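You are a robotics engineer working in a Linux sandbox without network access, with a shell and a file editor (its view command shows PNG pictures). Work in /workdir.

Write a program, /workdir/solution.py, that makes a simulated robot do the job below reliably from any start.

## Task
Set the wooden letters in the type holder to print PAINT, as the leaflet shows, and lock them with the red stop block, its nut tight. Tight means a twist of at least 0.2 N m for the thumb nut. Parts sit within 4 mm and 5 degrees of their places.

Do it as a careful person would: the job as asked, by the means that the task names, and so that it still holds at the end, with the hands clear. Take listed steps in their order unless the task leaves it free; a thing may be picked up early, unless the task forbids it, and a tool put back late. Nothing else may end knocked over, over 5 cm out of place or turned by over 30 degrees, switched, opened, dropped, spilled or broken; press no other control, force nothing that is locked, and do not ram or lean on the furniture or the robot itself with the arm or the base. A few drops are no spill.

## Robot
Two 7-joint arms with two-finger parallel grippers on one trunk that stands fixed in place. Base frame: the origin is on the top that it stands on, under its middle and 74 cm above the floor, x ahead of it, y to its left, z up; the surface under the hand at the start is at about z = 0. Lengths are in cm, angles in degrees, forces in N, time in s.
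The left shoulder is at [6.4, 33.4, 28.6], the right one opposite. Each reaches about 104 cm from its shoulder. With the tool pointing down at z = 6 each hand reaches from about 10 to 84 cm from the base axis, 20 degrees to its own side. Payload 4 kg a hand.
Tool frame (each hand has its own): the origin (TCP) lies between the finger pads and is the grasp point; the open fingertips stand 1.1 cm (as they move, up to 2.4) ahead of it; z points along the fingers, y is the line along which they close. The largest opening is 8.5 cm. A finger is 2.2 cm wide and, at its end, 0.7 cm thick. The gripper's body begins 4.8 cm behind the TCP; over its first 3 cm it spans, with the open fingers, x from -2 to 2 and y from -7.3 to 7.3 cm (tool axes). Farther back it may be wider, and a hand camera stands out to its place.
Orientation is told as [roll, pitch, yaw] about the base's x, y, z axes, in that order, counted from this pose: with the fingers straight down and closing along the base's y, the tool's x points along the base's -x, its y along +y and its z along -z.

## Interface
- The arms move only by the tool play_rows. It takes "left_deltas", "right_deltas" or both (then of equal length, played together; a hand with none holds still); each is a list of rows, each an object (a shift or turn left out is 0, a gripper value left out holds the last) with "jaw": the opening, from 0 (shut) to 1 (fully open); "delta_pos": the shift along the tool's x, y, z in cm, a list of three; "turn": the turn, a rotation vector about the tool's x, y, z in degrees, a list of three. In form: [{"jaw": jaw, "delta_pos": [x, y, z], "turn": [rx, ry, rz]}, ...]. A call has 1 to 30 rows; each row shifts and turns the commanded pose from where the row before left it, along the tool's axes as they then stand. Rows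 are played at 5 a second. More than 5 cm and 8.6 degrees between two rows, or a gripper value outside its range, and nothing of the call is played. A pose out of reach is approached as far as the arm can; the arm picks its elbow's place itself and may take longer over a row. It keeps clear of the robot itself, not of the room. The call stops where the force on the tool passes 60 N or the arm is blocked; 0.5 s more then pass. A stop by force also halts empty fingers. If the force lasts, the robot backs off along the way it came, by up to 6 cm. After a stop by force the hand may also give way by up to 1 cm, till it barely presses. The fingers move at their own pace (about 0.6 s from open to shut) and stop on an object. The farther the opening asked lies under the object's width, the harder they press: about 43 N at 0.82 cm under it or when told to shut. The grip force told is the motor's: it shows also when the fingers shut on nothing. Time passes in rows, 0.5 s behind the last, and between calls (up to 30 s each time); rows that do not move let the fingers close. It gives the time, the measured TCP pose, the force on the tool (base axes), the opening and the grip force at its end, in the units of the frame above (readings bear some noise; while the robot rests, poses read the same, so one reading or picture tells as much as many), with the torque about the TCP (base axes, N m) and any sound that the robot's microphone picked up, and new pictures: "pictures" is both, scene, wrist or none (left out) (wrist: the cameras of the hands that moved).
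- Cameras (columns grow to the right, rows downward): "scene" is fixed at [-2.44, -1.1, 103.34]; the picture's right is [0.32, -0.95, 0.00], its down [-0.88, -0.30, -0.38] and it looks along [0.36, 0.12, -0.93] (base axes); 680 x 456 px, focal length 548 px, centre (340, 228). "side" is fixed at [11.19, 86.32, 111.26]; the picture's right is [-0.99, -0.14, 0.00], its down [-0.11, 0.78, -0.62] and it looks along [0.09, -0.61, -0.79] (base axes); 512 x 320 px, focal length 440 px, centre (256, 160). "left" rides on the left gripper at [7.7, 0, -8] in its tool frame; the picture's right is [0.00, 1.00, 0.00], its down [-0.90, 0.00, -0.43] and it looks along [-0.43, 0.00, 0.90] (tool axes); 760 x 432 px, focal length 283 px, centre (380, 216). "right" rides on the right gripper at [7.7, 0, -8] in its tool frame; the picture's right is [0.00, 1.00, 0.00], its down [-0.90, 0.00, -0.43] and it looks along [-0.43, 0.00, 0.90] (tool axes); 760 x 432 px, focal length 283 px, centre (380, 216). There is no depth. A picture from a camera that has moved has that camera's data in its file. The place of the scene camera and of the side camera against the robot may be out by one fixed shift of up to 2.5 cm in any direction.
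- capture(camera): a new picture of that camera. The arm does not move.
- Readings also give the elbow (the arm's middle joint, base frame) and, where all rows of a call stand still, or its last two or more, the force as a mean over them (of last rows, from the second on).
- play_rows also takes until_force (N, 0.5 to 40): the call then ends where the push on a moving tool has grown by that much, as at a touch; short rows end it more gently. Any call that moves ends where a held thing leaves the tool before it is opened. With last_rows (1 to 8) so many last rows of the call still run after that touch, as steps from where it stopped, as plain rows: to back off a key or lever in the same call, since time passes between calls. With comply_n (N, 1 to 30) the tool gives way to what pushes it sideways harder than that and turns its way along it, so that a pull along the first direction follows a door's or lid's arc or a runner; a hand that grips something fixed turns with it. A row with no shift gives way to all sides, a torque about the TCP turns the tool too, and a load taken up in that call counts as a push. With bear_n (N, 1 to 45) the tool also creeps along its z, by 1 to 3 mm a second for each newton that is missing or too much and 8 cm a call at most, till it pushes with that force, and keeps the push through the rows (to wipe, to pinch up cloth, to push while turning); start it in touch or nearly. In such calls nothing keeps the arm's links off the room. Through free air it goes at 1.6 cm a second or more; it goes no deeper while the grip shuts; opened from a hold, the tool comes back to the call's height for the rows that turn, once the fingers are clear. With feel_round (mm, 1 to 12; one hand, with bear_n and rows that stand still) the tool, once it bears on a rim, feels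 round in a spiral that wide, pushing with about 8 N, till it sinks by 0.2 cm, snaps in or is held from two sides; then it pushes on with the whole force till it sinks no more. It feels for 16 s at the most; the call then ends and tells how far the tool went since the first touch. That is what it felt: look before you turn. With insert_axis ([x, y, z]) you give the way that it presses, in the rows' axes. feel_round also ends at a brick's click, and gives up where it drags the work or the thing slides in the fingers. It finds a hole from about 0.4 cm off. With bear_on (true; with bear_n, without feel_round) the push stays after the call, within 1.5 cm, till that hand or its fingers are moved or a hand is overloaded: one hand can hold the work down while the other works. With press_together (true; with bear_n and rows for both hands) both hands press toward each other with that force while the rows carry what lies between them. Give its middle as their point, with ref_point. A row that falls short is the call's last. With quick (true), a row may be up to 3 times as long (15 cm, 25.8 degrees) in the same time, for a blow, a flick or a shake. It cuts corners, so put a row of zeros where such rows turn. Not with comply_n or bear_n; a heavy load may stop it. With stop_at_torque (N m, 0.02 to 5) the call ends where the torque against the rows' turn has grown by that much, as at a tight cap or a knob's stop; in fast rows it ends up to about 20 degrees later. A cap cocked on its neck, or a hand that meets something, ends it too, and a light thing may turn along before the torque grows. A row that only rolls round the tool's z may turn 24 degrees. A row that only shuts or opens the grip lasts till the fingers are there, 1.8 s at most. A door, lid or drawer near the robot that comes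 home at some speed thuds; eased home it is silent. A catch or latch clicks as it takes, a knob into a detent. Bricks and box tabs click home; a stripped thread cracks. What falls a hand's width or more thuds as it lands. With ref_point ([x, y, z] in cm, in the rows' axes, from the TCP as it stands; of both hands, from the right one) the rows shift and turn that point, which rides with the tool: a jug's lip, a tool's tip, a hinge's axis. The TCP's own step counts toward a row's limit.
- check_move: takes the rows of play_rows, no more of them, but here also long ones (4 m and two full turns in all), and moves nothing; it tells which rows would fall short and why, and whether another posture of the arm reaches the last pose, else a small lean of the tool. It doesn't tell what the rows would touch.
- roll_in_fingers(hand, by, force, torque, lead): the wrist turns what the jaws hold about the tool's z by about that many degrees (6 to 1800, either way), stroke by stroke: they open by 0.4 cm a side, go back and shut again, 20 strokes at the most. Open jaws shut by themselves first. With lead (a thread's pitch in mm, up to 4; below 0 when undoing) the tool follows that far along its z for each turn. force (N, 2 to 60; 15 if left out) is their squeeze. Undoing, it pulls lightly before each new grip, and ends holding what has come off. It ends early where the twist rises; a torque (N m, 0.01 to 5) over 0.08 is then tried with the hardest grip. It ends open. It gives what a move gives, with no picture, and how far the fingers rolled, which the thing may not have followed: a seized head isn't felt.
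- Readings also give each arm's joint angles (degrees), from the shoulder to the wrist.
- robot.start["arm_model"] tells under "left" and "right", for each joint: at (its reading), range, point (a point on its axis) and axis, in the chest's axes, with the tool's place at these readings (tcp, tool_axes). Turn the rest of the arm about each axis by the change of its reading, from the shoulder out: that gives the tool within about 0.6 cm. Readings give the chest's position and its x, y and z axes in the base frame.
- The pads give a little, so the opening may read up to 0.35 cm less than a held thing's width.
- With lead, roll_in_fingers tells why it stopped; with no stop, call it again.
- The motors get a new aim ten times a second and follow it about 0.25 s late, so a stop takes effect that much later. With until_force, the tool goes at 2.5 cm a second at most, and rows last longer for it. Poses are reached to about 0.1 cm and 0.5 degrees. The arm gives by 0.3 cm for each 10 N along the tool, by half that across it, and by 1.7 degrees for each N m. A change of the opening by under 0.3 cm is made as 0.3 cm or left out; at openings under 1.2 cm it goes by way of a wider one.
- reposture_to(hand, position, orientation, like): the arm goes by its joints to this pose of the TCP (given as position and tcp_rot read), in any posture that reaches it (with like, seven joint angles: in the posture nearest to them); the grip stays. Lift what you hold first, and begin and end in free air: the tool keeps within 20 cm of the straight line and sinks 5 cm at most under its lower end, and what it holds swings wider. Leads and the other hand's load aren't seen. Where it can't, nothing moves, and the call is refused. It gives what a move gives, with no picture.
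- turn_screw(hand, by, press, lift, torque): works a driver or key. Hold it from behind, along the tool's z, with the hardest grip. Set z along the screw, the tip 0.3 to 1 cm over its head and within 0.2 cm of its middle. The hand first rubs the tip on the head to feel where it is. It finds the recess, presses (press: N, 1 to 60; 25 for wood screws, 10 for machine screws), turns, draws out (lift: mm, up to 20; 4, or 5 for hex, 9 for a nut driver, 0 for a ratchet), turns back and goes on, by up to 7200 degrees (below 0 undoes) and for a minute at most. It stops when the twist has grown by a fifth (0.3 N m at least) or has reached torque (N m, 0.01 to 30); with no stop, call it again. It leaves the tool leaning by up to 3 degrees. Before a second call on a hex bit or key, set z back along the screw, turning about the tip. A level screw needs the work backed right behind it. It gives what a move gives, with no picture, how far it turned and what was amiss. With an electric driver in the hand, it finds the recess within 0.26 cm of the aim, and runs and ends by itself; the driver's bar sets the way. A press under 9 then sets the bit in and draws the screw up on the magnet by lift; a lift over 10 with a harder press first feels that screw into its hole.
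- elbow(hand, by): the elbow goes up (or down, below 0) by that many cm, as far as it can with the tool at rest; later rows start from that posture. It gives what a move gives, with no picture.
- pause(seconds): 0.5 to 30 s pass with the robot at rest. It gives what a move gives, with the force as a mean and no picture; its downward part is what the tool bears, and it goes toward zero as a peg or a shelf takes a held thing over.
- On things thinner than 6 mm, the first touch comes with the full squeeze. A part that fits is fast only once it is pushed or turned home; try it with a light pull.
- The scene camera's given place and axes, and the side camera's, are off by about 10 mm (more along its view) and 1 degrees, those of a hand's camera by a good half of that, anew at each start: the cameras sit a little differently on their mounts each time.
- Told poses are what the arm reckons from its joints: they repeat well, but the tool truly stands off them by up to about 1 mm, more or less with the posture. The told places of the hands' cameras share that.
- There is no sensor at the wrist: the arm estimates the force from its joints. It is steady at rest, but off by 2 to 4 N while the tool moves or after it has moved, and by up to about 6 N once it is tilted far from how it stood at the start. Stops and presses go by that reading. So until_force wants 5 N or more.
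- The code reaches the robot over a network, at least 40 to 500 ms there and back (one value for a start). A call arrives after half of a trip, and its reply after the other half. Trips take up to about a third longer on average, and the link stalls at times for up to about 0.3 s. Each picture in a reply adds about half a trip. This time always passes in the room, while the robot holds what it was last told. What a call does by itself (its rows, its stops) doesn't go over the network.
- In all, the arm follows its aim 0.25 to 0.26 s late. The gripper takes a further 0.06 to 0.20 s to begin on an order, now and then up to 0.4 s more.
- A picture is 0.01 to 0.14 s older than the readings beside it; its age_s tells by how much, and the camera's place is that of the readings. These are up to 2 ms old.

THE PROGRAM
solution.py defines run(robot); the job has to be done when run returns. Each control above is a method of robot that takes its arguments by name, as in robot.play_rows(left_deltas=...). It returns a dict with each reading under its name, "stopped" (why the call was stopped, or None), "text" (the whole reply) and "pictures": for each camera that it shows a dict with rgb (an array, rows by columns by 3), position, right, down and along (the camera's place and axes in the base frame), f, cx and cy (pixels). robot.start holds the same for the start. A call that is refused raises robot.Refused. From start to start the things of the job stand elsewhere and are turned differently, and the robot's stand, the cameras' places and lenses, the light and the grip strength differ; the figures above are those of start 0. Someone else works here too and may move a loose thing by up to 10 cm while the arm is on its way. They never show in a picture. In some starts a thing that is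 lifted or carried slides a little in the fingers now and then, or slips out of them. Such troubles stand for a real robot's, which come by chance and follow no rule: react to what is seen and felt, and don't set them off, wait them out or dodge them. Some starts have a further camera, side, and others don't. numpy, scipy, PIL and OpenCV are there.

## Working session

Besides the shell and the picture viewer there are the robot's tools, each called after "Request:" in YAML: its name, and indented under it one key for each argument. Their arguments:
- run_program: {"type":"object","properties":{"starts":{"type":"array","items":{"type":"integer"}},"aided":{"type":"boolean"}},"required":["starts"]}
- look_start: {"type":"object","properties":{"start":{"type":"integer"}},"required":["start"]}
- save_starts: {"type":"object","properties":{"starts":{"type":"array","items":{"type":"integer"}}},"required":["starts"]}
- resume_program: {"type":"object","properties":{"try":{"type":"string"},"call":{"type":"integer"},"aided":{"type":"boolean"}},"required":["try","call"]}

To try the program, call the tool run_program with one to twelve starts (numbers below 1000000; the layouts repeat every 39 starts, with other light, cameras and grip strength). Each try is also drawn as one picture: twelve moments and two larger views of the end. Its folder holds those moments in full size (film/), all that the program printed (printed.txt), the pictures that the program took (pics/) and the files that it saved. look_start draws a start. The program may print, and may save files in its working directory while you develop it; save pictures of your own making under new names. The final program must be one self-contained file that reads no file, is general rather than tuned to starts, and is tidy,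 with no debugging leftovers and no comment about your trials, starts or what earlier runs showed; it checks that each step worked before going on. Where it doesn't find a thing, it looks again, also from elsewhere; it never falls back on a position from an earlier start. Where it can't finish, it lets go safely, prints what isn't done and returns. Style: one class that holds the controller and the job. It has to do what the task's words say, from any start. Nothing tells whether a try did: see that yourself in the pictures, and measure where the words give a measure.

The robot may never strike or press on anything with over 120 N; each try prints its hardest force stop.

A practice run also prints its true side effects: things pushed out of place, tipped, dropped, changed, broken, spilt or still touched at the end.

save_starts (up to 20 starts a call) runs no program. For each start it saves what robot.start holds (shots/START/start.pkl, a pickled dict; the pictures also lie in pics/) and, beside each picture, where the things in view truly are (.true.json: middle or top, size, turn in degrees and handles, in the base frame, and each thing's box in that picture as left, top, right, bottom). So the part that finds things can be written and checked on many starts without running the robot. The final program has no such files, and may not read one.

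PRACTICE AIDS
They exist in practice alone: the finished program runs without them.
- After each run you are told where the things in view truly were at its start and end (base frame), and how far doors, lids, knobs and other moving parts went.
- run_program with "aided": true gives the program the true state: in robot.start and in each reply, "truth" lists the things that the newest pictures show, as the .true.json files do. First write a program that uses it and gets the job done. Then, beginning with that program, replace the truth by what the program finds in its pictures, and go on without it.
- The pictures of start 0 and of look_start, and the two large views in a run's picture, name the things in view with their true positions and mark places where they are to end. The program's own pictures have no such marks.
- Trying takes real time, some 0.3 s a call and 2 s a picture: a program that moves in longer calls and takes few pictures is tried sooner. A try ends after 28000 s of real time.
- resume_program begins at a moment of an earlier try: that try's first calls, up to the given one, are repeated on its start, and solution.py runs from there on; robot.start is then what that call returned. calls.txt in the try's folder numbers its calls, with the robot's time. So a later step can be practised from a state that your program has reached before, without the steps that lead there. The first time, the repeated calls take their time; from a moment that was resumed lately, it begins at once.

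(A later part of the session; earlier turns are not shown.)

```bash
cd /workdir && cat src/d_fit.py src/g_see.py
```

```text
    # ---------------------------------------------------------------- measuring by edges

    @staticmethod
    def pixels(view, points):
        """Where points, given in the camera's frame, fall in its picture."""
        return points[..., :2] / np.maximum(points[..., 2:], 0.5) * view.f + view.centre

    @staticmethod
    def sample(image, pixels):
        """The image's values at these pixels, and zero outside it."""
        pixels = np.clip(pixels, -1e4, 1e4).astype(np.float32)
        values = cv2.remap(image, pixels.reshape(len(pixels), -1, 2), None, cv2.INTER_LINEAR)
        return values.reshape(pixels.shape[:-1] + image.shape[2:])

    def eye(self, view):
        return view.carrier @ self.mount[view.camera]

    def hidden(self, points, eye, things):
        """Which points the given things hide from the eye."""
        result = np.zeros(len(points), bool)
        for name, pose in things.items():
            local = apply(inv(pose), points)
            ray = apply(inv(pose), eye) - local + 1e-9
            for low, high in self.shapes[name].boxes:
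                a, b = (low + 0.07 - local) / ray, (high - 0.07 - local) / ray
                enter, leave = np.minimum(a, b).max(axis=1), np.maximum(a, b).min(axis=1)
                result |= np.maximum(enter, 0) < np.minimum(leave, 1)
        return result

    def match_edges(self, name, pose, view, reach, others):
        """Search the picture across the thing's visible edges, up to reach pixels away.

        Gives the edge points in the camera's frame, how their images move with them, the
        offsets of the edges found and how distinct these are (0 to 1).
        """
        edges, eye = self.shapes[name].edges, self.eye(view)
        to_camera = inv(eye) @ pose
        sight = unit(inv(to_camera)[:3, 3] - edges[:, :3])
        facing = (sight * edges[:, 6:9]).sum(axis=1), (sight * edges[:, 9:12]).sum(axis=1)
        least, most = np.sort(facing, axis=0)
        used = np.choose(edges[:, 12].astype(int), [(least > 0.2) | ((least < 0) & (most > 0.2)),
                                                    least > 0.2, least * most < 0, facing[1] > 0.3])
        dark = edges[:, 12] >= STYLES.index("dark")
        at = self.pixels(view, apply(to_camera, edges[:, :3]))
        used &= (np.abs(at - view.centre) < view.centre - 3).all(axis=1)
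        if name != "fingers":
            blockers = {**others, name: pose}
            if name == "nut":
                del blockers[name]
            used &= self.sample(view.clear, at) > 0.99
            used &= ~self.hidden(apply(pose, edges[:, :3]), eye[:3, 3], blockers)
        if not used.any():
            return np.zeros((0, 3)), np.zeros((0, 3)), np.zeros(0), np.zeros(0)

        edges, at, dark = edges[used], at[used], dark[used]
        points = apply(to_camera, edges[:, :3])
        along = self.pixels(view, points + edges[:, 3:6] @ to_camera[:3, :3].T) - at
        across = unit(along[:, ::-1] * (1, -1))
        outward = self.pixels(view, points + 0.1 * edges[:, 6:9] @ to_camera[:3, :3].T) - at
        across *= np.where((outward * across).sum(axis=1, keepdims=True) < 0, -1, 1)

        steps = np.arange(-reach - 2, reach + 2.01, 0.5)
        line = at[:, None] + steps[:, None] * across[:, None]
        taps = line[:, :, None] + np.linspace(-0.3, 0.3, 5)[:, None] * along[:, None, None]
        profile = self.sample(view.rgb, np.clip(taps, 0, 2 * view.centre)).mean(axis=2)
        change = 2 * ndimage.gaussian_filter1d(profile, 1.4, axis=1, order=1, mode="nearest")
        slope = np.where(dark[:, None], change @ (0.7, 0.3, 0), norm(change, axis=2) / 1.5)
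        before, here, after = slope[:, 2:-4], slope[:, 3:-3], slope[:, 4:-2]
        peaks = here * (here >= before) * (here > after) * np.exp(-(steps[3:-3] / reach) ** 2)
        best = np.arange(len(at)), peaks.argmax(axis=1)
        bend = np.minimum(before[best] - 2 * here[best] + after[best], -1e-6)
        offset = steps[3:-3][best[1]] + np.clip(0.25 * (before - after)[best] / bend, -0.5, 0.5)
        distinct = np.clip((here[best] - 1.5) / 8, 0, 1) * (peaks[best] > 0)
        gain = np.c_[across * view.f, -((at - view.centre) * across).sum(axis=1)] / points[:, 2:]
        return points, gain, offset, distinct

    def fit(self, name, pose, views, slack, reach=5.0, others=None, prior=None):
        """Move a pose until the thing's edges lie on those in the pictures.

        slack tells how far it may plausibly be from the prior: three shifts and three turns
        along the axes of its parent frame. Gives the pose, and the share of the edges that agree
        in the direction where they agree least.
        """
        prior = pose if prior is None else prior
        stiffness = 1 / (np.array(slack, float) + 1e-4) ** 2
        for window in np.r_[reach, np.geomspace(reach, 2, 5), 2]:
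            rows, offsets, weights = [], [], []
            for view in views:
                points, gain, offset, distinct = self.match_edges(name, pose, view, window,
                                                                  others or {})
                eye = self.eye(view)
                gain = gain @ eye[:3, :3].T
                lever = apply(eye, points) - pose[:3, 3]
                rows.append(np.c_[gain, np.radians(np.cross(lever, gain))])
                offsets.append(offset)
                weights.append(distinct)
            rows, offsets, weights = (np.concatenate(part) for part in (rows, offsets, weights))
            drift = np.r_[pose[:3, 3] - prior[:3, 3], turn_of(pose @ inv(prior))]
            step = np.zeros(6)
            for scale in (window, window / 2, window / 4, window / 4):
                trust = 0.5 * weights / (1 + ((offsets - rows @ step) / scale) ** 2)
                step = np.linalg.solve(rows.T @ (rows * trust[:, None]) + np.diag(stiffness),
                                       rows.T @ (trust * offsets) - stiffness * drift)
            pose = nudged(pose, step[:3], step[3:])
        tolerance = 0.6 + 0.035 * norm(rows[:, :3], axis=1)
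        agreed = (np.abs(offsets - rows @ step) < tolerance) * np.minimum(1, 3 * weights)
        ways = (unit(rows[:, :2]) @ circle(1, 24).T) ** 2
        return pose, ((agreed @ ways + 0.9) / (ways.sum(axis=0) + 2)).min() * (len(rows) > 10)

    def calibrate(self, hand):
        """Find how the hand's camera sits on its mount, from the open fingers in its pictures."""
        views = [Record(**{**vars(view), "carrier": np.eye(4)}) for view in self.finger_views[hand]]
        pose = np.eye(4)
        if not self.calibrated[hand]:
            edges = self.shapes["fingers"].edges
            shifts = np.array(list(itertools.product(np.arange(-1.8, 1.81, 0.15), repeat=3)))
            inside, outside = (
                self.pixels(views[-1], apply(inv(self.mount[hand]),
                                             edges[:, :3] + side * edges[:, 6:9] + shifts[:, None]))
                for side in (-0.15, 0.15))
            red = cv2.GaussianBlur(views[-1].rgb[..., 0], (0, 0), 1.5)
            contrast = np.clip(self.sample(red, outside) - self.sample(red, inside), -60, 60)
            contrast *= (np.abs(inside - views[-1].centre) < views[-1].centre).all(axis=2)
            pose = frame(shifts[contrast.sum(axis=1).argmax()])
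        pose, quality = self.fit("fingers", pose, views, (1, 1, 1, 1, 1, 1), reach=6)
        if quality > 0.6:
            self.mount[hand] = inv(pose) @ self.mount[hand]
            self.calibrated[hand] = True

    # ---------------------------------------------------------------- seeing

    def picture(self, camera):
        return self.view_of(camera, self.robot.capture(camera=camera)["pictures"][camera])

    def view_of(self, camera, picture):
        """The picture with its geometry, and a mask of where the robot doesn't cover it."""
        told = frame(picture["position"])
        told[:3, :3] = Rotation.from_matrix(
            np.c_[picture["right"], picture["down"], picture["along"]]).as_matrix()
        if camera not in self.told_mount:
            self.told_mount[camera] = inv(self.tool[camera]) @ told
        self.mount.setdefault(camera, self.told_mount[camera])
        view = Record(camera=camera, rgb=np.asarray(picture["rgb"], np.float32), f=picture["f"],
                      centre=np.array([picture["cx"], picture["cy"]]) - 0.5,
                      carrier=told @ inv(self.told_mount[camera]))
        if camera in HANDS:
            self.tool[camera] = view.carrier
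            if self.opening[camera] > OPEN - 0.05 and len(self.finger_views[camera]) < 5:
                self.finger_views[camera].append(view)
                self.calibrate(camera)

        height, width = view.rgb.shape[:2]
        grid = np.dstack(np.meshgrid(np.arange(1.5, width, 4), np.arange(1.5, height, 4)))
        eye = self.eye(view)
        rays = np.insert(grid - view.centre, 2, view.f, axis=2) @ eye[:3, :3].T
        body = [self.body_balls(hand, self.joints[hand], self.opening[hand]) for hand in HANDS]
        covered = self.shaded(eye[:3, 3], rays, np.vstack([POST, *body]))
        clear = cv2.resize((~covered).astype(np.float32), (width, height))
        view.clear = cv2.erode(clear, np.ones((3, 3)))
        return view

    @staticmethod
    def tones(rgb):
        red, green, blue = np.moveaxis(np.log(rgb + 8, dtype=np.float32), -1, 0)
        return red, red - green, green - blue

    def table_colour(self, view):
        """How the camera sees the table top: the commonest yellowish tone in its wide views."""
        samples = self.table_samples.setdefault(view.camera, [])
        if not samples or (len(samples) < 6 and view.carrier[2, 3] > 25):
            samples.append(cv2.blur(view.rgb, (5, 5))[::6, ::6].reshape(-1, 3))
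        rgb = np.vstack(samples)
        red, warm, yellow = self.tones(rgb)
        likely = (red > 4.5) & (yellow > 0.2) & (warm > 0) & (warm < 0.82 * yellow)
        counts = np.histogram2d(warm[likely], yellow[likely], 70, [(0, 0.7)] * 2)[0]
        peak = np.unravel_index(ndimage.gaussian_filter(counts, 1.5).argmax(), counts.shape)
        off = np.hypot(warm - (peak[0] + 0.5) / 100, yellow - (peak[1] + 0.5) / 100)
        return np.percentile(rgb[off < off.min() + 0.04], 60, axis=0)

    def classify(self, view):
        """For each surface colour, how likely it is that each pixel shows it."""
        balance = (TABLE_RGB / self.table_colour(view)).astype(np.float32)
        tones = self.tones(cv2.GaussianBlur(view.rgb, (0, 0), 0.7) * balance)
        odds = {colour: sum(float(weight / np.prod(spread)) * np.exp(
                    -sum(((tone - m) / s) ** 2 for tone, m, s in zip(tones, mean, spread)) / 2)
                    for weight, mean, spread in mixture)
                for colour, mixture in COLOURS.items()}
        total = sum(odds.values()) + 5
        shows = {colour: odds[colour] / total for colour in odds}
        shows["print"] = shows["dark"] + shows["grey"] + shows["block"]
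        shows["wood"] = shows["block"] + 0.55 * shows["table"] + 0.35 * shows["board"]
        shows["brass"][view.rgb[..., 1] > 242] = 1      # glare
        shows["hole"] = np.clip(2 * (ndimage.grey_closing(tones[0], 25) - tones[0]), 0, 1)
        return shows

    def draw(self, name, pose, eye, to_pixels, size):
        """The thing as the eye sees it: each pixel's place in PALETTE, and if it is well lit."""
        labels = np.zeros((*size, 2), np.uint8)
        shape, local = self.shapes[name], (eye - pose[:3, 3]) @ pose[:3, :3]
        corners = np.int32(np.clip(to_pixels(apply(pose, shape.corners)), -4e3, 4e3) * 8)
        facing = ((local - shape.corners[shape.first[:-1]]) * shape.normals).sum(axis=1) > 0
        for i in np.flatnonzero(facing)[::1 if local[2] > shape.middle[2] * 2 else -1]:
            _, normal, colour = shape.faces[i]
            cv2.fillPoly(labels, [corners[shape.first[i]:shape.first[i + 1]]],
                         (PALETTE.index(colour), int(pose[2, :3] @ normal > 0.45 or colour == "white")),
                         cv2.LINE_8, 3)
        return labels

    def draw_in(self, view, name, pose):
        eye = self.eye(view)
        return self.draw(name, pose, eye[:3, 3], lambda at: self.pixels(view, apply(inv(eye), at)),
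                         view.clear.shape)

    def lies(self, name, turns):
        """The ways in which a thing can lie, each with a point of it that catches the eye."""
        if name == "leaflet":
            return [(frame((0, 0, 0.55), (60, 0, 0)), (*np.mean(outline, axis=0), 0))
                    for colour, outline in PRINTS[:4] if colour == "red"]
        shape, poses = self.shapes[name], [frame(turn=turn) for turn in turns]
        for pose in poses:
            pose[2, 3] = -apply(pose, shape.corners)[:, 2].min() + 0.3 * (name != "holder")
        return [(pose, shape.middle) for pose in poses]

    def ground(self, view, colour, height, spacing):
        """Points of a level grid, and how far the picture shows this colour there."""
        eye = self.eye(view)
        points = np.dstack(np.meshgrid(np.arange(-10, 105, spacing), np.arange(-80, 95, spacing),
                                       height))
        at = self.pixels(view, apply(inv(eye), points))
        shows = self.sample(view.shows[colour] * view.unexplained, at)
        return points, shows * (norm(points[..., :2] - eye[:2, 3], axis=2) < 1.6 * eye[2, 3])

    def seeds(self, view, search):
        """Points over the table where the colour of the search gathers, the strongest first."""
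        points, shows = self.ground(view, search.colour, 1.5, 0.25)
        pooled = cv2.GaussianBlur(shows, (0, 0), 4 * search.pool)
        peaks = (pooled > 0.2) & (pooled == ndimage.maximum_filter(pooled, int(14 * search.pool)))
        return points[peaks][np.argsort(-pooled[peaks])][:4 + 2 * len(search.names)]

    def guesses(self, view, search, seed, lies):
        """Match the things, lying in these ways and turned every way, to the colours at a seed."""
        eye, scale = self.eye(view), search.scale
        reach = int(search.reach * scale)
        half = int(scale * (0.6 * self.shapes[search.names[0]].size.max() + 2))
        size = (fft.next_fast_len(2 * (half + reach) + 1, True),) * 2

        def to_pixels(points):
            rays = points - eye[:3, 3]
            level = eye[:2, 3] + rays[:, :2] * (seed[2] - eye[2, 3]) / np.minimum(rays[:, 2:], -1)
            return (level - seed[:2]) * scale + half

        steps = (np.arange(size[0]) - half - reach) / scale
        at = self.pixels(view, apply(inv(eye), seed + np.dstack(np.meshgrid(steps, steps, 0))))
        known = self.sample(view.unexplained, at)
        evidence = fft.rfft2([(2 * self.sample(view.shows[c], at) - 1) * known for c in PALETTE])
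        for name, (lie, mark) in lies:
            height = apply(lie, mark)[2]
            foot = eye[:3, 3] + (seed - eye[:3, 3]) * (eye[2, 3] - height) / (eye[2, 3] - seed[2])
            yaws = range(0, 360 if tilt_of(lie) > 1 else SYMMETRY.get(name, 360), 6 if scale < 4 else 10)
            poses = [frame(foot, (0, 0, yaw)) @ nudged(lie, -apply(lie, mark)) for yaw in yaws]
            labels = np.array([self.draw(name, pose, eye[:3, 3], to_pixels, (2 * half + 1,) * 2)
                               for pose in poses])[..., 0]
            spectra = sum(evidence[i] * fft.rfft2(np.float32(labels == i), size).conj()
                          for i in range(1, len(PALETTE)) if (labels == i).any())
            scores = fft.irfft2(spectra, size)[:, :2 * reach + 1, :2 * reach + 1] / scale ** 2
            best, row, column = np.unravel_index(scores.argmax(), scores.shape)
            shift = np.array([column - reach, row - reach, 0]) / scale
            yield Record(name=name, pose=nudged(poses[best], shift), score=scores.max())

    def judge(self, name, guess, view):
        """Refine a guess, and tell how well the edges, the colours and the pattern bear it out."""
        eye = self.eye(view)
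        sight = eye[:3, 3] - guess[:3, 3]
        resolution = view.f / norm(sight)
        lean = 6 if abs(guess[2, 2]) > 0.99 else 12
        slack = (2, 2, 0.1, 0.3, 0.3, 4) if name in LARGE else (1, 1, 0.5, lean, lean, 6)
        if view.camera not in HANDS:
            slack = np.maximum(slack, (0, 0, 2, 1, 1, 0))
        reach = np.clip(resolution * self.shapes[name].size.max() / 14, 3, 12)
        others = {other: self.things[other] for other in self.things.keys() & LARGE}
        lifts = [0]
        if name not in LARGE and self.hidden(guess[None, :3, 3] * (1, 1, 0), eye[:3, 3], others)[0]:
            lifts = [0, 0.7, 1.5, 2.7]      # it may lie on the holder or on what is in it
        pose, edges = max((self.fit(name, nudged(guess, sight * lift / sight[2]), [view], slack,
                                    reach, others) for lift in lifts), key=lambda fit: fit[1])

        drawing = self.draw_in(view, name, pose)
        inside = (cv2.erode(drawing[..., 0], np.ones((3, 3))) > 0) & (view.clear > 0.5)
        labels, bright = drawing[inside].T
        colours = pattern = 0.0
        if bright.sum() > 20:
            colours = np.choose(labels, [view.shows[colour][inside] for colour in PALETTE]).mean()
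            light = labels[bright > 0] < PALETTE.index("dark")
            shade = np.log(view.rgb[inside, 0] + 8)[bright > 0]
            pattern = unit(light - light.mean()) @ unit(shade - shade.mean())
        outline = self.pixels(view, apply(inv(eye) @ pose, self.shapes[name].edges[:, :3]))
        return Record(name=name, pose=pose, inside=inside, resolution=resolution, edges=edges,
                      colours=colours, pattern=pattern, seen=self.sample(view.clear, outline).mean(),
                      score=(edges + colours + pattern - 1.1) * len(labels) ** 0.5)

    def sightings(self, view, search, names):
        """What the picture bears out at the seeds of the search, the surest first."""
        lies = [(name, lie) for name in names for lie in self.lies(name, search.turns)]
        results = []
        for seed in self.seeds(view, search):
            guesses = sorted(self.guesses(view, search, seed, lies), key=lambda g: -g.score)
            for guess in guesses[:4]:
                if guess.score > max(0.5, 0.6 * guesses[0].score):
                    results += [self.judge(guess.name, guess.pose @ frame(turn=(0, 0, yaw)), view)
                                for yaw in (0, 180)[:1 + (guess.name in ("holder", "stop"))]]
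        for r in results: r.toppled = search.turns != UPRIGHT; r.taken = False; view.log.append(r)  #DEV
        return [result for result in sorted(results, key=lambda result: -result.score)
                if min(result.edges, result.colours) > 0.55 and result.pattern > search.pattern
                and result.seen > (0.3 if result.name == "leaflet" else 0.7)]

    def claim(self, view, name, pose):
        """How strongly the thing accounts for each pixel; only the holder may have things on it."""
        labels = self.draw_in(view, name, pose)[..., 0]
        if name == "holder":
            return np.choose(labels, [0, *(view.shows[colour] for colour in PALETTE[1:])])
        return 2.5 * (labels > 0)

    def note(self, sighting, firm):
        """Keep a firm sighting unless a sharper one is at hand, and any other as a hint."""
        name = sighting.name
        if firm and (name not in self.things or sighting.resolution > min(8, self.sharpness[name])):
            self.things[name], self.sharpness[name] = sighting.pose, sighting.resolution
        self.hints[name] = sighting.pose[:3, 3]

    def spot(self, view, wanted=None):
        """Note the things and the free spots in the picture; the wanted one may have toppled."""
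        view.shows = self.classify(view)
        claims = {name: self.claim(view, name, self.tool[self.hand] @ pose)
                  for name, pose in self.held.items()}
        scores = {}
        view.log = []  #DEV
        for search in SEARCHES:
            upright = search.turns == UPRIGHT
            names = [name for name in search.names
                     if name not in [*self.seated, *self.held] and (upright or name == wanted)]
            if not names:
                continue
            claimed = sum(claims[name] for name in claims if name not in names)
            view.unexplained = np.float32(view.clear * np.maximum(0, 1 - claimed))
            for sighting in self.sightings(view, search, names):
                name = sighting.name
                rivalry = sum(claims[rival][sighting.inside].mean() for rival in claims.keys() - {name})
                if sighting.score > 1.05 * scores.get(name, 0) and sighting.colours > rivalry + 0.15:
                    scores[name], claims[name] = sighting.score, self.claim(view, name, sighting.pose)
                    for r in view.log: r.taken = r is sighting if r.name == name else r.taken  #DEV
                    self.note(sighting, name == "leaflet" or (
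                        view.camera in HANDS and (upright or sighting.resolution > 8)))
            for name in LARGE.intersection(names, self.things) - claims.keys():
                claims[name] = self.claim(view, name, self.things[name])
        if view.camera in HANDS:
            points, table = self.ground(view, "table", 0, 1)
            free = cv2.erode(cv2.blur(table, (3, 3)), np.ones((7, 7))) > 0.6
            self.bare.update(map(tuple, points[::2, ::2][free[::2, ::2]]))

    def measure_held(self, name, view):
        """Find how the part sits in the fingers, in which it may have slid."""
        view = Record(**{**vars(view), "carrier": np.eye(4)})
        fits = []
        for x, z, pitch in itertools.product((0, -0.4, 0.4), (0, 0.35, 0.7), (0, -9, 9)):
            guess = nudged(self.held[name], (x, 0, z), (0, pitch, 0))
            pose, quality = self.fit(name, guess, [view], (0.2, 0.03, 0.2, 0.3, 3, 0.3), 3)
            fits.append((quality - 0.3 * norm(pose - self.held[name]), quality, pose))
        _, quality, pose = max(fits, key=lambda fit: fit[0])
        print("  held", name, round(quality, 2), (pose - self.held[name])[:3, 3].round(2), turn_of(pose @ inv(self.held[name])).round(1))  #DEV
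        if quality < 0.35:
            raise RuntimeError(f"the {name} has shifted in the fingers")
        self.held[name] = pose

    def track_holder(self, view):
        """Measure the holder afresh; tells whether it still is about where it was."""
        others = {**self.things, **{name: view.carrier @ pose for name, pose in self.held.items()}}
        guess = levelled(self.things["holder"])
        guess[2, 3] = 0
        fits = [self.fit("holder", guess @ frame((0, aside, 0)), [view],
                         (0.3, 0.3, 0.1, 0.3, 0.3, 2), reach, others, prior=guess)
                for aside in (0, -0.25, 0.25) for reach in (4, 8)]
        pose, quality = max(fits, key=lambda fit: fit[1] - 0.8 * norm(fit[0] - guess))
        print("  holder", round(quality, 2), (inv(self.things["holder"]) @ pose)[:3, 3].round(2), turn_of(pose @ inv(self.things["holder"])).round(1))  #DEV
        if quality > 0.4:
            self.things["holder"] = pose
        else:
            self.lose("holder")
        return quality > 0.4

    def sits(self, name, height=0.0):
        """Look whether the part is in its place, or up to that height above it."""
        view = self.picture(self.hand)
        if not self.track_holder(view):
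            return False
        place = self.things["holder"] @ self.places[name] @ frame((0, 0, height / 2))
        pose, quality = self.fit(name, place, [view], (0.3, 0.3, 0.02 + height, 0.5, 0.5, 2),
                                 4 + 5 * height, self.things)
        miss = inv(place) @ pose
        print("  sits", name, round(quality, 2), miss[:3, 3].round(2), turn_of(miss).round(1))  #DEV
        return quality > 0.5 and norm(miss[:3, 3]) < 0.22 + height / 2 and tilt_of(miss) < 3
```

```bash
cd /workdir && cat src/e_arm.py src/f_plan.py
```

```text
    # ---------------------------------------------------------------- the robot's body

    @staticmethod
    def arm_from(model, chest):
        axes = unit(np.array(model["axis"]) @ chest[:3, :3].T)
        limits = np.array(model["range"], float).T
        limits[0, 3] = max(limits[0, 3], 20)        # an arm stretched out is hard to steer
        return Record(at=np.array(model["at"]), limits=limits,
                      axes=axes, cross=np.cross(np.eye(3), axes[:, None]),
                      points=apply(chest, [*model["point"], model["tcp"]]),
                      tool_axes=chest[:3, :3] @ np.array(model["tool_axes"]).T)

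    def chain(self, hand, joints):
        """Tool poses, joint points and joint axes for a batch of joint angles."""
        arm = self.arms[hand]
        turns = np.radians(np.atleast_2d(joints) - arm.at)[..., None, None]
        turns = np.eye(3) + np.sin(turns) * arm.cross + (1 - np.cos(turns)) * arm.cross @ arm.cross
        rotation, point = np.tile(np.eye(3), (len(turns), 1, 1)), arm.points[0]
        points, axes = np.empty((2, len(turns), 7, 3))
        for i in range(7):
            points[:, i], axes[:, i] = point, rotation @ arm.axes[i]
            rotation = rotation @ turns[:, i]
            point = point + rotation @ (arm.points[i + 1] - arm.points[i])
        tools = np.tile(np.eye(4), (len(turns), 1, 1))
        tools[:, :3, :3], tools[:, :3, 3] = rotation @ arm.tool_axes, point
        return tools, points, axes

    def solve(self, hand, poses, joints):
        """Joint angles near the given ones that reach the poses, and which of them do."""
        for _ in range(25):
            tools, points, axes = self.chain(hand, joints)
            miss = np.c_[poses[:, :3, 3] - tools[:, :3, 3],
                         30 * np.radians(turn_of(poses @ inv(tools)))]
            jacobian = np.dstack([np.cross(axes, tools[:, None, :3, 3] - points), 30 * axes])
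            pull = np.linalg.solve(jacobian.swapaxes(1, 2) @ jacobian + 2 * np.eye(6),
                                   miss[..., None])
            step = np.degrees(jacobian @ pull)[..., 0]
            joints = joints + step / np.maximum(1, np.abs(step).max(axis=1, keepdims=True) / 15)
        joints = (joints + 180) % 360 - 180
        return joints, (norm(miss, axis=1) < 0.05) & (self.spare(hand, joints).min(axis=1) > 3)

    def spare(self, hand, joints):
        """How far the joints are from their limits."""
        low, high = self.arms[hand].limits
        return np.minimum(joints - low, high - joints)

    def postures(self, hand, poses, swivel):
        """Rough elbow-up postures for the poses, with the elbow swung aside by swivel."""
        arm = self.arms[hand]
        wrist = poses[:, :3, 3] - 31 * poses[:, :3, 2] - arm.points[0]
        joints = np.tile([0.0, 30, 0, 100, 0, 50, 0], (len(poses), 1))
        joints[:, 0] = np.degrees(np.arctan2(wrist[:, 1], wrist[:, 0])) * arm.axes[0, 2]
        joints[:, 2] = swivel
        tools, _, axes = self.chain(hand, joints)
        rest = inv(tools) @ poses
        twist = np.arctan2(rest[:, 1, 0] - rest[:, 0, 1], rest[:, 0, 0] + rest[:, 1, 1])
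        joints[:, 6] = np.degrees(twist) * (axes[:, 6] * tools[:, :3, 2]).sum(axis=1)
        return joints

    @staticmethod
    def tip(opening):
        """How far the fingertips stand ahead of the TCP at this opening."""
        return np.interp(opening, (0, 2.5, 4.8, 6.4, 8.5), (2.4, 2.36, 2.11, 1.8, 1.1))

    @classmethod
    def hand_balls(cls, opening):
        """The hand with its cameras as balls (x, y, z, radius) in the tool frame."""
        tip, pad = cls.tip(opening), opening / 2
        balls = [(0, 0, -7.2, 2.5), (0, 0, -10.5, 4.2), (0, 0, -14, 4.5), (4.5, 0, -11, 2.2),
                 (8.3, 0, -9.6, 2.6), (4.5, 0, -17, 3.8)]
        for side in (-1, 1):
            half = [(x, pad + 0.35, tip - z, 0.37)
                    for x in (-0.78, -0.26, 0.26, 0.78) for z in np.arange(0.35, 3.8, 0.55)]
            half += [(x, pad + 0.75, tip - z, 0.5) for x in (-0.4, 0.4) for z in (1.3, 2, 2.7, 3.4)]
            for x in (-1, 0, 1):
                half += [(x, pad + 0.9, tip - 4.9, 1.15), (x, pad / 2 + 1, tip - 6.6, 1.3),
                         (0.6 * x, pad + 2.3, tip - 5.3, 1.0),
                         (0.6 * x, 0.7 * pad + 3.5, tip - 6.6, 1.1),
                         (0.6 * x, 0.4 * pad + 4.7, tip - 8, 1.2)]
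            half += [(0, 3.5, -8, 2.3), (0, 5.8, -8.3, 1.6), (4.5, 3, -17, 3.2)]
            balls += [(x, side * y, z, radius) for x, y, z, radius in half]
        return np.array(balls)

    def arm_balls(self, hand, joints):
        """The arm from its foot to the flange as balls, for a batch of joint angles."""
        points = self.chain(hand, joints)[1]
        knots = np.stack([points[:, 0] * (1, 1, 0), *points.swapaxes(0, 1)[[1, 3, 5, 6]]], axis=1)
        balls = []
        for i, (count, joint, link) in enumerate(((7, 5.2, 5), (9, 7, 5), (7, 7, 4.6),
                                                  (4, 6, 4.5))):
            for k in range(count):
                centre = knots[:, i] + (knots[:, i + 1] - knots[:, i]) * k / count
                balls.append(np.c_[centre, np.full(len(centre), link if k else joint)])
        return np.stack(balls, axis=1)

    @staticmethod
    def carried(tools, balls):
        """Balls of the tool frame at each of a batch of tool poses."""
        tools = tools.reshape(-1, 4, 4)
        centres = balls[:, :3] @ tools[:, :3, :3].swapaxes(1, 2) + tools[:, None, :3, 3]
        return np.dstack([centres, np.broadcast_to(balls[:, 3], centres.shape[:2])])

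    def body_balls(self, hand, joints, opening):
        return np.vstack([self.arm_balls(hand, joints)[0],
                          self.carried(self.chain(hand, joints)[0], self.hand_balls(opening))[0]])

    @staticmethod
    def shaded(eye, rays, balls):
        """Which rays from the eye meet one of the balls."""
        to = (balls[:, :3] - eye).astype(np.float32)
        tangent = (to ** 2).sum(axis=1) - balls[:, 3] ** 2
        outside = tangent > 0
        hits = unit(rays).astype(np.float32) @ to[outside].T
        return (hits > np.sqrt(tangent[outside]).astype(np.float32)).any(axis=-1)

    # ---------------------------------------------------------------- planning

    def room(self, hand, joints, opening, margin=0.0):
        """For a batch of postures, the gap to each obstacle as a share of the gap wanted."""
        balls = [self.hand_balls(opening)]
        for name, pose in self.held.items() if margin else ():
            grid = list(itertools.product(*np.linspace(*self.shapes[name].boxes[0], 3).T))
            balls.append(np.c_[apply(pose, grid), np.zeros(len(grid))])
        arm = self.arm_balls(hand, joints)
        balls = np.hstack([arm[:, 12:], self.carried(self.chain(hand, joints)[0],
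                                                     np.vstack(balls))]).astype(np.float32)
        centres, radii = balls[..., :3], balls[..., 3]

        distances = [centres[..., 2] - 0.1]
        for name, pose in self.things.items():
            local = apply(inv(pose), centres)
            distances += [norm(np.maximum(0, np.maximum(low - local, local - high)), axis=-1)
                          for low, high in self.shapes[name].boxes]
            if name == "leaflet":
                behind = np.cross((0, 0, 1), pose[:3, 0])
                distances.append(LEAFLET_TO_WALL - (centres - pose[:3, 3]) @ behind)
        other = HANDS[hand == HANDS[0]]
        for fixed in (arm[0, :8], POST, self.body_balls(other, self.rest[other], OPEN)):
            apart = cdist(centres.reshape(-1, 3), fixed[:, :3]) - fixed[:, 3]
            distances.append(apart.min(axis=1).reshape(radii.shape))
        return ((np.array(distances) - radii) / (0.1 + margin + 0.3 * radii)).min(axis=2).T

    def rate(self, hand, poses, opening, approaches=None, approach_opening=None):
        """The cost of bringing the hand to each pose, straight from its approach pose.

        Also gives the postures at the approach poses. What can't be done costs infinity.
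        """
        poses = np.array(poses)
        approaches = poses if approaches is None else np.array(approaches)
        costs, postures = np.full(len(poses), np.inf), np.zeros((len(poses), 7))
        for swivel in (0, -40, 40):
            ends, reached = self.solve(hand, poses, self.postures(hand, poses, swivel))
            starts, approached = self.solve(hand, approaches, ends)
            good = np.flatnonzero(reached & approached & (np.abs(ends - starts).max(axis=1) < 45))
            if not len(good):
                continue
            ends, starts = ends[good], starts[good]
            room = np.min([self.room(hand, ends, opening),
                           self.room(hand, 0.7 * ends + 0.3 * starts, opening),
                           self.room(hand, starts, approach_opening or opening)], axis=0)
            spare = np.minimum(self.spare(hand, ends), self.spare(hand, starts))
            cost = (np.abs(starts - self.joints[hand]).max(axis=1) + 0.5 * abs(swivel)
                    + (200 / spare).sum(axis=1) + (60 / np.maximum(room, 0.1)).sum(axis=1)
                    + 3 * np.maximum(0, 60 - ends[:, 3]))
            better = (room.min(axis=1) > 0.25) & (cost < costs[good])
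            costs[good[better]], postures[good[better]] = cost[better], starts[better]
        failures = sum(alike(poses, pose) for pose in self.tried[hand])
        costs += np.where(failures < 3, 150 * failures, np.inf) + 80 * (hand != self.hand)
        return costs + 100 * ~alike(approaches, self.tool[hand]), postures

    def passable(self, hand, start, end):
        """Whether the arm can turn its joints evenly from one posture to the other."""
        way = np.linspace(start, end, int(np.abs(end - start).max() / 2) + 3)
        room = self.room(hand, way, self.opening[hand], margin=1.0)
        tightest_end = np.minimum(room[0], room[-1])
        return (room >= np.minimum(1, tightest_end - 0.2 * np.abs(tightest_end))).all()

    def route(self, hand, goal):
        """The shortest series of postures that takes the arm safely to the goal, if any."""
        ends = np.array([self.joints[hand], goal])
        lifts = (6, 15, 28)
        raised = [nudged(tool, (0, 0, lift))
                  for tool in self.chain(hand, ends)[0] for lift in lifts]
        above, reached = self.solve(hand, np.array(raised), ends.repeat(len(lifts), axis=0))
        drawn_in = [(end[0], 0, 0, 105, 0, 75, end[6]) for end in ends]
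        stops = np.array([*ends, *drawn_in, *above[reached]])
        routes = [[0, *via, 1] for count in range(5)
                  for via in itertools.permutations(range(2, len(stops)), count)]
        routes.sort(key=lambda way: (np.abs(np.diff(stops[way], axis=0)).max(axis=1) + 20).sum())
        passable = functools.cache(lambda a, b: self.passable(hand, stops[a], stops[b]))
        return next((list(stops[way]) for way in routes if all(map(passable, way, way[1:]))), None)

    def cheapest(self, plans):
        """The cheapest of the plans to whose posture the arm has a free way, if any."""
        plans = sorted((plan for plan in plans if plan.cost < np.inf), key=lambda plan: plan.cost)
        first = {(plan.hand, *np.round(plan.posture / 10)): plan for plan in reversed(plans)}
        plans = sorted(first.values(), key=lambda plan: plan.cost)
        return next((plan for plan in plans[:12] if self.route(plan.hand, plan.posture)), None)

    # ---------------------------------------------------------------- moving

    def read(self, reply):
        for hand in HANDS:
            tool = frame(reply[f"{hand}_position"])
            angles = Rotation.from_euler("xyz", reply[f"{hand}_tcp_rot"], degrees=True)
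            tool[:3, :3] = angles.as_matrix() * (-1, 1, -1)
            self.tool[hand] = tool
            self.joints[hand] = np.array(reply[f"{hand}_joint angles"], float)
            self.opening[hand] = reply[f"{hand}_gripper_width"]
        return reply

    def play(self, rows, **options):
        return self.read(self.robot.play_rows(**{f"{self.hand}_deltas": rows}, **options))

    def set_jaws(self, opening):
        self.play([{"jaw": float(np.clip(opening / OPEN, 0, 1))}])

    def glide(self, *poses, step=1.5, **options):
        """Move the tool straight through the poses, step cm a row; tells if nothing stopped it."""
        rows = []
        for start, goal in zip((self.tool[self.hand], *poses), poses):
            shift, turn = goal[:3, 3] - start[:3, 3], turn_of(inv(start) @ goal)
            count = int(max(norm(shift) / step, norm(turn) / 5)) + 1
            for share in np.arange(count) / count:
                axes = (start @ frame(turn=share * turn))[:3, :3]
                rows.append({"delta_pos": (shift @ axes / count).tolist(),
                             "turn": (turn / count).tolist()})
        return not any(self.play(rows[first:first + 30], **options)["stopped"]
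                       for first in range(0, len(rows), 30))

    def rise(self, height):
        return self.glide(nudged(self.tool[self.hand], (0, 0, height)))

    def travel(self, hand, goal):
        """Make the hand the working one and bring its arm to the posture."""
        if hand != self.hand:
            self.travel(self.hand, self.rest[self.hand])
            self.hand = hand
        if norm(self.chain(hand, goal)[0][0] - self.tool[hand]) < 0.2:
            return
        stops = self.route(hand, goal)
        if not stops:
            raise RuntimeError(f"there is no free way for the {hand} arm")
        for start, end in zip(stops, stops[1:]):
            for joints in np.linspace(start, end, int(np.abs(end - start)[:6].max() / 60) + 2)[1:]:
                tool = self.chain(hand, joints)[0][0]
                angles = Rotation.from_matrix(tool[:3, :3] * (-1, 1, -1)).as_euler("xyz", True)
                reply = self.read(self.robot.reposture_to(
                    hand=hand, position=tool[:3, 3].tolist(), orientation=angles.tolist(),
                    like=joints.tolist()))
                if reply["stopped"]:
                    raise RuntimeError(reply["stopped"])

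    def choose_rest(self, hand):
        """Give a hand that is near the holder a place to wait, high up and off to its side."""
        holder, shoulder = self.things["holder"][:2, 3], self.arms[hand].points[0]
        if norm(self.tool[hand][:2, 3] - holder) > 50:
            return
        bearings = np.arange(-30, 91, 15)
        poses = [frame((*shoulder[:2], 36), (0, 0, np.sign(shoulder[1]) * bearing))
                 @ frame((36, 0, 0), (180, 0, 0)) for bearing in bearings]
        costs, postures = self.rate(hand, poses, OPEN)
        if np.isfinite(costs).any():
            self.rest[hand] = postures[np.argmin(costs + 3 * np.abs(bearings - 30))]
            self.travel(hand, self.rest[hand])
```

```bash
cd /workdir && cat src/h_job.py
```

```text
    # ---------------------------------------------------------------- looking for things

    def lose(self, name):
        if name in self.things:
            self.hints[name] = self.things.pop(name)[:3, 3]

    def look_at(self, point, distance, wanted=None):
        """Look down on the point with a hand's camera; tells whether that could be done."""
        eyes = np.array([frame((*point[:2], 0), (0, 0, yaw)) @ frame(turn=(180 + lean, 0, 0))
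                         @ frame((0, 0, -distance))
                         for lean in (0, -25, 25) for yaw in range(0, 360, 45)])
        plans = []
        for hand in [self.hand] if self.held else HANDS:
            costs, postures = self.rate(hand, eyes @ inv(self.mount[hand]), OPEN)
            costs[8:] += 60
            plans += [Record(cost=cost, hand=hand, posture=posture)
                      for cost, posture in zip(costs, postures)]
        plan = self.cheapest(plans)
        if plan:
            self.travel(plan.hand, plan.posture)
            self.spot(self.picture(plan.hand), wanted)
        return bool(plan)

    def find(self, name):
        """See to it that the thing's pose is known: follow hints, else look in widening circles."""
        near = self.hints.get(name, self.things.get("holder", self.tool[self.hand])[:3, 3])
        points = sorted(itertools.product(range(12, 90, 20), range(-66, 90, 22)),
                        key=lambda point: norm(point - near[:2]))
        points = [point for point in points if "leaflet" in self.things or norm(point) < 45][:16]
        followed = []
        while name not in self.things:
            hint = self.hints.pop(name, None)
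            if hint is not None and all(norm(hint - earlier) > 5 for earlier in followed):
                followed.append(hint)
                moved = self.look_at(hint, 30, name)
            elif points:
                moved = self.look_at(points.pop(0), 40, name)
            else:
                raise RuntimeError(f"the {name} is nowhere to be seen")
            if moved and name not in {**self.things, **self.hints}:
                self.spot(self.picture("scene"))

    # ---------------------------------------------------------------- choosing a grip

    def grip(self, name, facing, pitch, height, shift):
        """The tool's pose in a part's frame, and the part's width between the jaws.

        facing turns the part's axes so that z is up and the jaws close along y. The hand leans
        about y by pitch, is off the middle by shift, and its fingertips are height above the foot.
        """
        shape = self.shapes[name]
        _, width, tall = np.abs(shape.size @ facing[:3, :3])
        width = min(width, shape.size.max())
        lean = np.radians(pitch)
        pivot = height - tall / 2 + HALF_FINGER * (abs(np.sin(lean)) + np.cos(lean))
        return (frame(shape.middle) @ facing @ frame((shift, 0, pivot), (180, 0, 0))
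                @ frame(turn=(0, pitch, 0)) @ frame((0, 0, HALF_FINGER - self.tip(width)))), width

    def setting_grips(self, name):
        """The grips with which the part goes into the holder, their width and their drawbacks."""
        yaws, pitches = (range(0, 360, 30), (0,)) if name == "nut" else ((0, 180), (0, -12, 12))
        aside = frame((max(0, HALF_FINGER + 0.2 - self.shapes[name].size[0] / 2), 0, 0))
        grips, drawbacks = [], []
        for yaw, pitch, higher in itertools.product(yaws, pitches, (0, 0.25)):
            grip, width = self.grip(name, frame(turn=(0, 0, yaw)), pitch,
                                    higher + (0.55 if name == "nut" else 1.08), 0)
            grips.append(aside @ grip)
            drawbacks.append(20 * abs(pitch) + 1200 * higher)
        return np.array(grips), width, np.array(drawbacks, float)

    def rate_picking(self, hand, tools, width):
        return self.rate(hand, tools, width + JAW_PLAY, tools @ frame((0, 0, -STANDOFF)), OPEN)

    def rate_placing(self, hand, tools, width):
        return self.rate(hand, tools, width + JAW_PLAY, frame((0, 0, CARRY)) @ tools)

    def direct_plans(self, name):
        """Ways to pick the part up where it lies and set it in the holder with the same grip."""
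        if tilt_of(self.things[name]) > 50:
            return
        grips, width, drawbacks = self.setting_grips(name)
        for hand in HANDS:
            placing = self.rate_placing(hand, self.entry(name) @ grips, width)[0]
            for yaw in range(0, 360, SYMMETRY.get(name, 360)):
                pose = self.things[name] @ frame(turn=(0, 0, yaw))
                picking, postures = self.rate_picking(hand, pose @ grips, width)
                for cost, posture, grip in zip(picking + placing / 2 + drawbacks, postures, grips):
                    yield Record(cost=cost, hand=hand, posture=posture, pose=pose, grip=grip,
                                 width=width, stage=None)

    def free_spots(self, pose):
        """Bare spots of the table top, clear of things and near both the pose and the holder."""
        spots = np.array([*self.bare] or [pose[:3, 3] * (1, 1, 0)], float)
        gaps = [norm(spots - self.arms[hand].points[0] * (1, 1, 0), axis=1) - 21 for hand in HANDS]
        gaps.append(norm(spots, axis=1) - 10)
        for name, other in self.things.items():
            (low, high), local = self.shapes[name].boxes[0], apply(inv(other), spots)
            if other is not pose:
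                gaps.append(norm(np.maximum(0, np.maximum(low - local, local - high)), axis=1))
        drawback = (norm(spots - self.things.get("holder", pose)[:3, 3], axis=1)
                    + 0.5 * norm(spots - pose[:3, 3], axis=1)
                    + 15 * np.maximum(0, 8 - np.min(gaps, axis=0)))
        return spots[np.argsort(drawback)[:25:6]]

    def staging_plans(self, name, spot, righting):
        """Ways to move an awkward part to the spot, and if asked to roll it nearer to upright."""
        pose = self.things[name]
        facings = [frame(turn=turn) for turn in Rotation.create_group("O").as_rotvec(degrees=True)]
        facings.sort(key=lambda facing: tilt_of(pose @ facing))
        allowed = tilt_of(facings[0]) + 1 - 45 * righting
        manners = list(itertools.product((0, -22, 22, 40, 55), (0.35, 1.0), (0, -0.8, 0.8)))
        for hand, facing in itertools.product(HANDS, facings[:4]):
            stages = [frame(spot, (0, 0, yaw)) @ frame(turn=(0, roll, 0)) @ inv(facing)
                      for roll in (0, -77, 77) for yaw in range(0, 360, 45)]
            stages = [nudged(stage, (0, 0, -apply(stage, self.shapes[name].corners)[:, 2].min()))
                      for stage in stages if tilt_of(stage) < allowed]
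            if not stages:
                continue
            grips, (width, *_) = zip(*(self.grip(name, facing, *manner) for manner in manners))
            picking, postures = self.rate_picking(hand, pose @ np.array(grips), width)
            picking += np.abs(manners) @ (2, 150, 50)
            moves = list(itertools.product(np.flatnonzero(np.isfinite(picking)), stages))
            if moves:
                tools = np.array([stage @ grips[i] for i, stage in moves])
                for (i, stage), placing in zip(moves, self.rate_placing(hand, tools, width)[0]):
                    yield Record(cost=picking[i] + placing / 2, hand=hand, posture=postures[i],
                                 pose=pose, grip=grips[i], width=width, stage=stage)

    def choose_plan(self, name):
        """The best way to handle the part: straight to the holder, or else via a free spot."""
        options = [self.direct_plans(name)]
        options += [self.staging_plans(name, spot, righting) for righting in (True, False)
                    for spot in self.free_spots(self.things[name])]
        return next(filter(None, map(self.cheapest, options)), None)

    # ---------------------------------------------------------------- handling the parts

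    def approach(self, name):
        """Plan a grip and look closely from there, till plan and picture agree; gives the view."""
        view = None
        for _ in range(5):
            self.find("holder")
            self.find(name)
            plan = self.choose_plan(name)
            if not plan:
                self.lose(name)
                raise RuntimeError(f"there is no way to grip the {name}")
            self.plan = plan
            if (view and view.camera == plan.hand
                    and alike(plan.pose @ plan.grip @ frame((0, 0, -STANDOFF)), view.carrier, 35)
                    and abs(plan.posture[6] - self.joints[plan.hand][6]) < 120):
                return view
            self.travel(plan.hand, plan.posture)
            if self.opening[self.hand] < OPEN - 0.2:
                self.set_jaws(OPEN)
            self.lose(name)
            view = self.picture(self.hand)
            self.spot(view, name)
            view = view if name in self.things else None
        raise RuntimeError(f"the {name} could not be approached")

    def straddle(self, name, view):
        """Bring the open fingers down around the part, after a last look from just above it."""
        plan = self.plan
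        self.set_jaws(plan.width + JAW_PLAY)
        self.glide(plan.pose @ plan.grip @ frame((0, 0, -3.2)))
        views = [view, self.picture(self.hand)]
        pose = self.fit(name, plan.pose, views, (1, 1, 1, 5, 5, 5), others=self.things)[0]
        if tilt_of(pose) < 3.5:
            pose = self.fit(name, levelled(pose), views, (1, 1, 1, 0, 0, 5), 3, self.things)[0]
        if name == "nut":
            pose = pose @ frame(turn=turn_of(inv(pose) @ plan.pose) * (0, 0, 1))
        quality = self.fit(name, pose, views[1:], (0.1, 0.1, 0.1, 1, 1, 1), 2, self.things)[1]
        print("  close", name, round(quality, 2), pose[:3, 3].round(2), round(tilt_of(pose), 1), (inv(plan.pose) @ pose)[:3, 3].round(2), turn_of(inv(plan.pose) @ pose).round(1))  #DEV
        if quality < 0.4:
            raise RuntimeError(f"the {name} is no longer where it was")
        self.things[name] = pose
        self.glide(pose @ plan.grip @ frame((0, 0, -2.2)))
        self.glide(pose @ plan.grip, step=0.25, until_force=8)
        if norm((inv(self.tool[self.hand]) @ pose @ plan.grip)[:3, 3]) > 0.45:
            raise RuntimeError(f"the fingers met something above the {name}")

    def take(self, name):
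        """Shut the fingers, which centres and squares the part between them, and lift it."""
        self.set_jaws(self.plan.width - 0.8)
        miss = inv(self.tool[self.hand]) @ self.things[name] @ self.plan.grip
        self.held[name] = (frame(miss[:3, 3] * (1, 0, 1), turn_of(miss) * (0, 1, 0))
                           @ inv(self.plan.grip))
        self.lose(name)
        self.check_hold(name)
        self.rise(CARRY + 1)
        self.check_hold(name)

    def holding(self):
        return -0.4 < self.opening[self.hand] - self.plan.width < 0.25

    def check_hold(self, name):
        if not self.holding():
            raise RuntimeError(f"the {name} isn't properly in the fingers")

    def carry(self, name, *goals):
        """Bring the held part to just above the handiest of the goals."""
        tools = np.array([nudged(goal, (0, 0, lift)) for goal in goals for lift in (0, 1)])
        costs, postures = self.rate_placing(self.hand, tools @ inv(self.held[name]),
                                            self.plan.width)
        costs[1::2] += 300
        plan = self.cheapest(Record(cost=cost, hand=self.hand, posture=posture)
                             for cost, posture in zip(costs, postures))
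        if not plan:
            raise RuntimeError(f"the {name} can't be put in place as it is held")
        self.travel(self.hand, plan.posture)
        self.check_hold(name)

    def release(self, name):
        """Open the fingers a little and draw them back."""
        self.things[name] = self.tool[self.hand] @ self.held.pop(name)
        self.set_jaws(max(self.opening[self.hand], self.plan.width - 0.2) + JAW_PLAY)
        self.withdraw()

    def withdraw(self):
        self.glide(self.tool[self.hand] @ frame((0, 0, -7)))

    def put_down(self, name):
        """Lower the held part until it stands, and let go."""
        tool = self.tool[self.hand]
        height = apply(tool @ self.held[name], self.shapes[name].corners)[:, 2].min()
        self.glide(nudged(tool, (0, 0, -height - 0.1)), step=0.25, until_force=8)
        self.release(name)

    def entry(self, name):
        """The pose in which the part goes into the holder, a little off its place."""
        return self.things["holder"] @ self.places[name] @ frame(ENTRY.get(name, ENTRY["letter"]))

    def aim(self, name):
        """Measure the held part and the holder in one picture; tells if the holder was there."""
        self.check_hold(name)
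        view = self.picture(self.hand)
        self.measure_held(name, view)
        return self.track_holder(view)

    def lower(self, name):
        """Take the held part to the holder and down to its rim; gives the tool's pose for entry."""
        hover = (0, 0, {"stop": 3.1, "nut": 1.0}.get(name, 1.6))
        for _ in range(4):
            self.find("holder")
            self.carry(name, self.entry(name))
            if self.aim(name):
                self.glide(nudged(self.entry(name), hover) @ inv(self.held[name]), step=0.7)
                if self.aim(name):
                    return self.entry(name) @ inv(self.held[name])
            self.rise(CARRY)
        raise RuntimeError("the holder could not be measured")

    def insert(self, name):
        """Set the held block in the channel, feeling round if it catches, and slide it home."""
        goal = self.lower(name)
        self.glide(nudged(goal, (0, 0, (self.tool[self.hand] - goal)[2, 3] - 0.3)), step=0.2)
        self.glide(nudged(goal, (0, 0, -0.05)), step=0.15, until_force=8)
        for width in (3, 5, None):
            self.check_hold(name)
            if (self.tool[self.hand] - goal)[2, 3] < 0.35:
                break
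            if not width:
                raise RuntimeError(f"the {name} doesn't go into the channel")
            self.play([{}] * 4, bear_n=10, feel_round=width)

        along = self.things["holder"][:3, 0]
        home = nudged(goal, -ENTRY.get(name, ENTRY["letter"])[0] * along)
        for push in range(3):
            gap = (self.tool[self.hand] - home)[:3, 3] @ along
            if push and gap < 0.12:
                break
            self.glide(nudged(self.tool[self.hand], (0, 0, 0.05) - (gap + 0.25) * along),
                       step=0.08, until_force=8)
        self.release(name)

    def on_stud(self):
        miss = inv(self.entry("nut")) @ self.things["nut"]
        return norm(miss[:2, 3]) < 0.35 and tilt_of(miss) < 12

    def start_nut(self):
        """Set the held nut on the stud."""
        goal = self.lower("nut")
        self.glide(nudged(goal, (0, 0, 0.4)), step=0.2)
        self.glide(nudged(goal, (0, 0, -0.3)), step=0.1, until_force=6)
        self.check_hold("nut")
        self.things["nut"] = self.tool[self.hand] @ self.held.pop("nut")

    def tighten(self):
        """Roll the nut down its thread until it takes the twist."""
        for margin in (1.5, 1.5, 1.5, 1.5, 1.2):
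            reply = self.read(self.robot.roll_in_fingers(hand=self.hand, by=1800, force=15,
                                                         torque=margin * TIGHT, lead=1.0))
            if reply["stopped"] or not self.sits("nut", ENTRY["nut"][2]):
                break
        self.withdraw()
        if "torque asked" not in (reply["stopped"] or ""):
            raise RuntimeError("the nut didn't come tight")

    def recover(self, name):
        """After a setback, put down what is still in the hand and get clear."""
        if self.plan:
            self.tried[self.plan.hand].append(self.plan.pose @ self.plan.grip)
        if self.held and self.holding():
            self.rise(max(0, 9 - self.tool[self.hand][2, 3]))
            pose = self.tool[self.hand] @ self.held[name]
            foot = *pose[:2, 3], apply(pose, self.shapes[name].corners)[:, 2].min()
            with contextlib.suppress(RuntimeError, self.robot.Refused):
                self.carry(name, *(nudged(pose, spot - foot) for spot in self.free_spots(pose)))
            self.put_down(name)
        elif self.held:
            self.release(name)
            self.lose(name)
        elif self.tool[self.hand][2, 3] < 9:
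            self.withdraw()

    # ---------------------------------------------------------------- the job

    def survey(self):
        """Raise the hands, find the leaflet and the holder, and clear the space over them."""
        pictures = self.robot.start["pictures"]
        for camera in pictures:
            self.spot(self.view_of(camera, pictures[camera]))
        for self.hand in HANDS:
            self.rise(max(0, 36 - self.tool[self.hand][2, 3]))
            self.spot(self.picture(self.hand))
        self.rest = dict(self.joints)
        self.find("leaflet")
        self.find("holder")
        for hand in reversed(HANDS):
            self.choose_rest(hand)
        self.spot(self.picture("scene"))
        self.look_at(self.things["holder"][:3, 3], 40)

    def set_part(self, name):
        """Take the part to its place, or to a spot where it can be gripped better."""
        self.plan = None
        self.straddle(name, self.approach(name))
        if name == "nut" and self.on_stud():
            self.tighten()
        else:
            self.take(name)
            if self.plan.stage is not None:
                self.carry(name, self.plan.stage)
                self.put_down(name)
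                return
            if name == "nut":
                self.start_nut()
                self.tighten()
            else:
                self.insert(name)
        if not self.sits(name):
            raise RuntimeError(f"the {name} doesn't sit in its place")
        self.seat(name)

    def work(self):
        troubles = RuntimeError, self.robot.Refused
        try:
            self.survey()
            for name in ORDER:
                for _ in range(ATTEMPTS):
                    try:
                        self.set_part(name)
                    except troubles as trouble:
                        print(f"Setback: {trouble}")
                        self.recover(name)
                    if name in self.seated:
                        break
                else:
                    break
        except troubles as trouble:
            print(f"Giving up: {trouble}")
        with contextlib.suppress(*troubles):
            for name in list(self.held):
                self.put_down(name)
            self.travel(self.hand, self.rest[self.hand])
        left = ORDER[len(self.seated):]
        print(f"Not done: {', '.join(left)} not in place, the type isn't locked." if left
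              else "PAINT is set and locked.")


def run(robot):
    Typesetter(robot).work()
```

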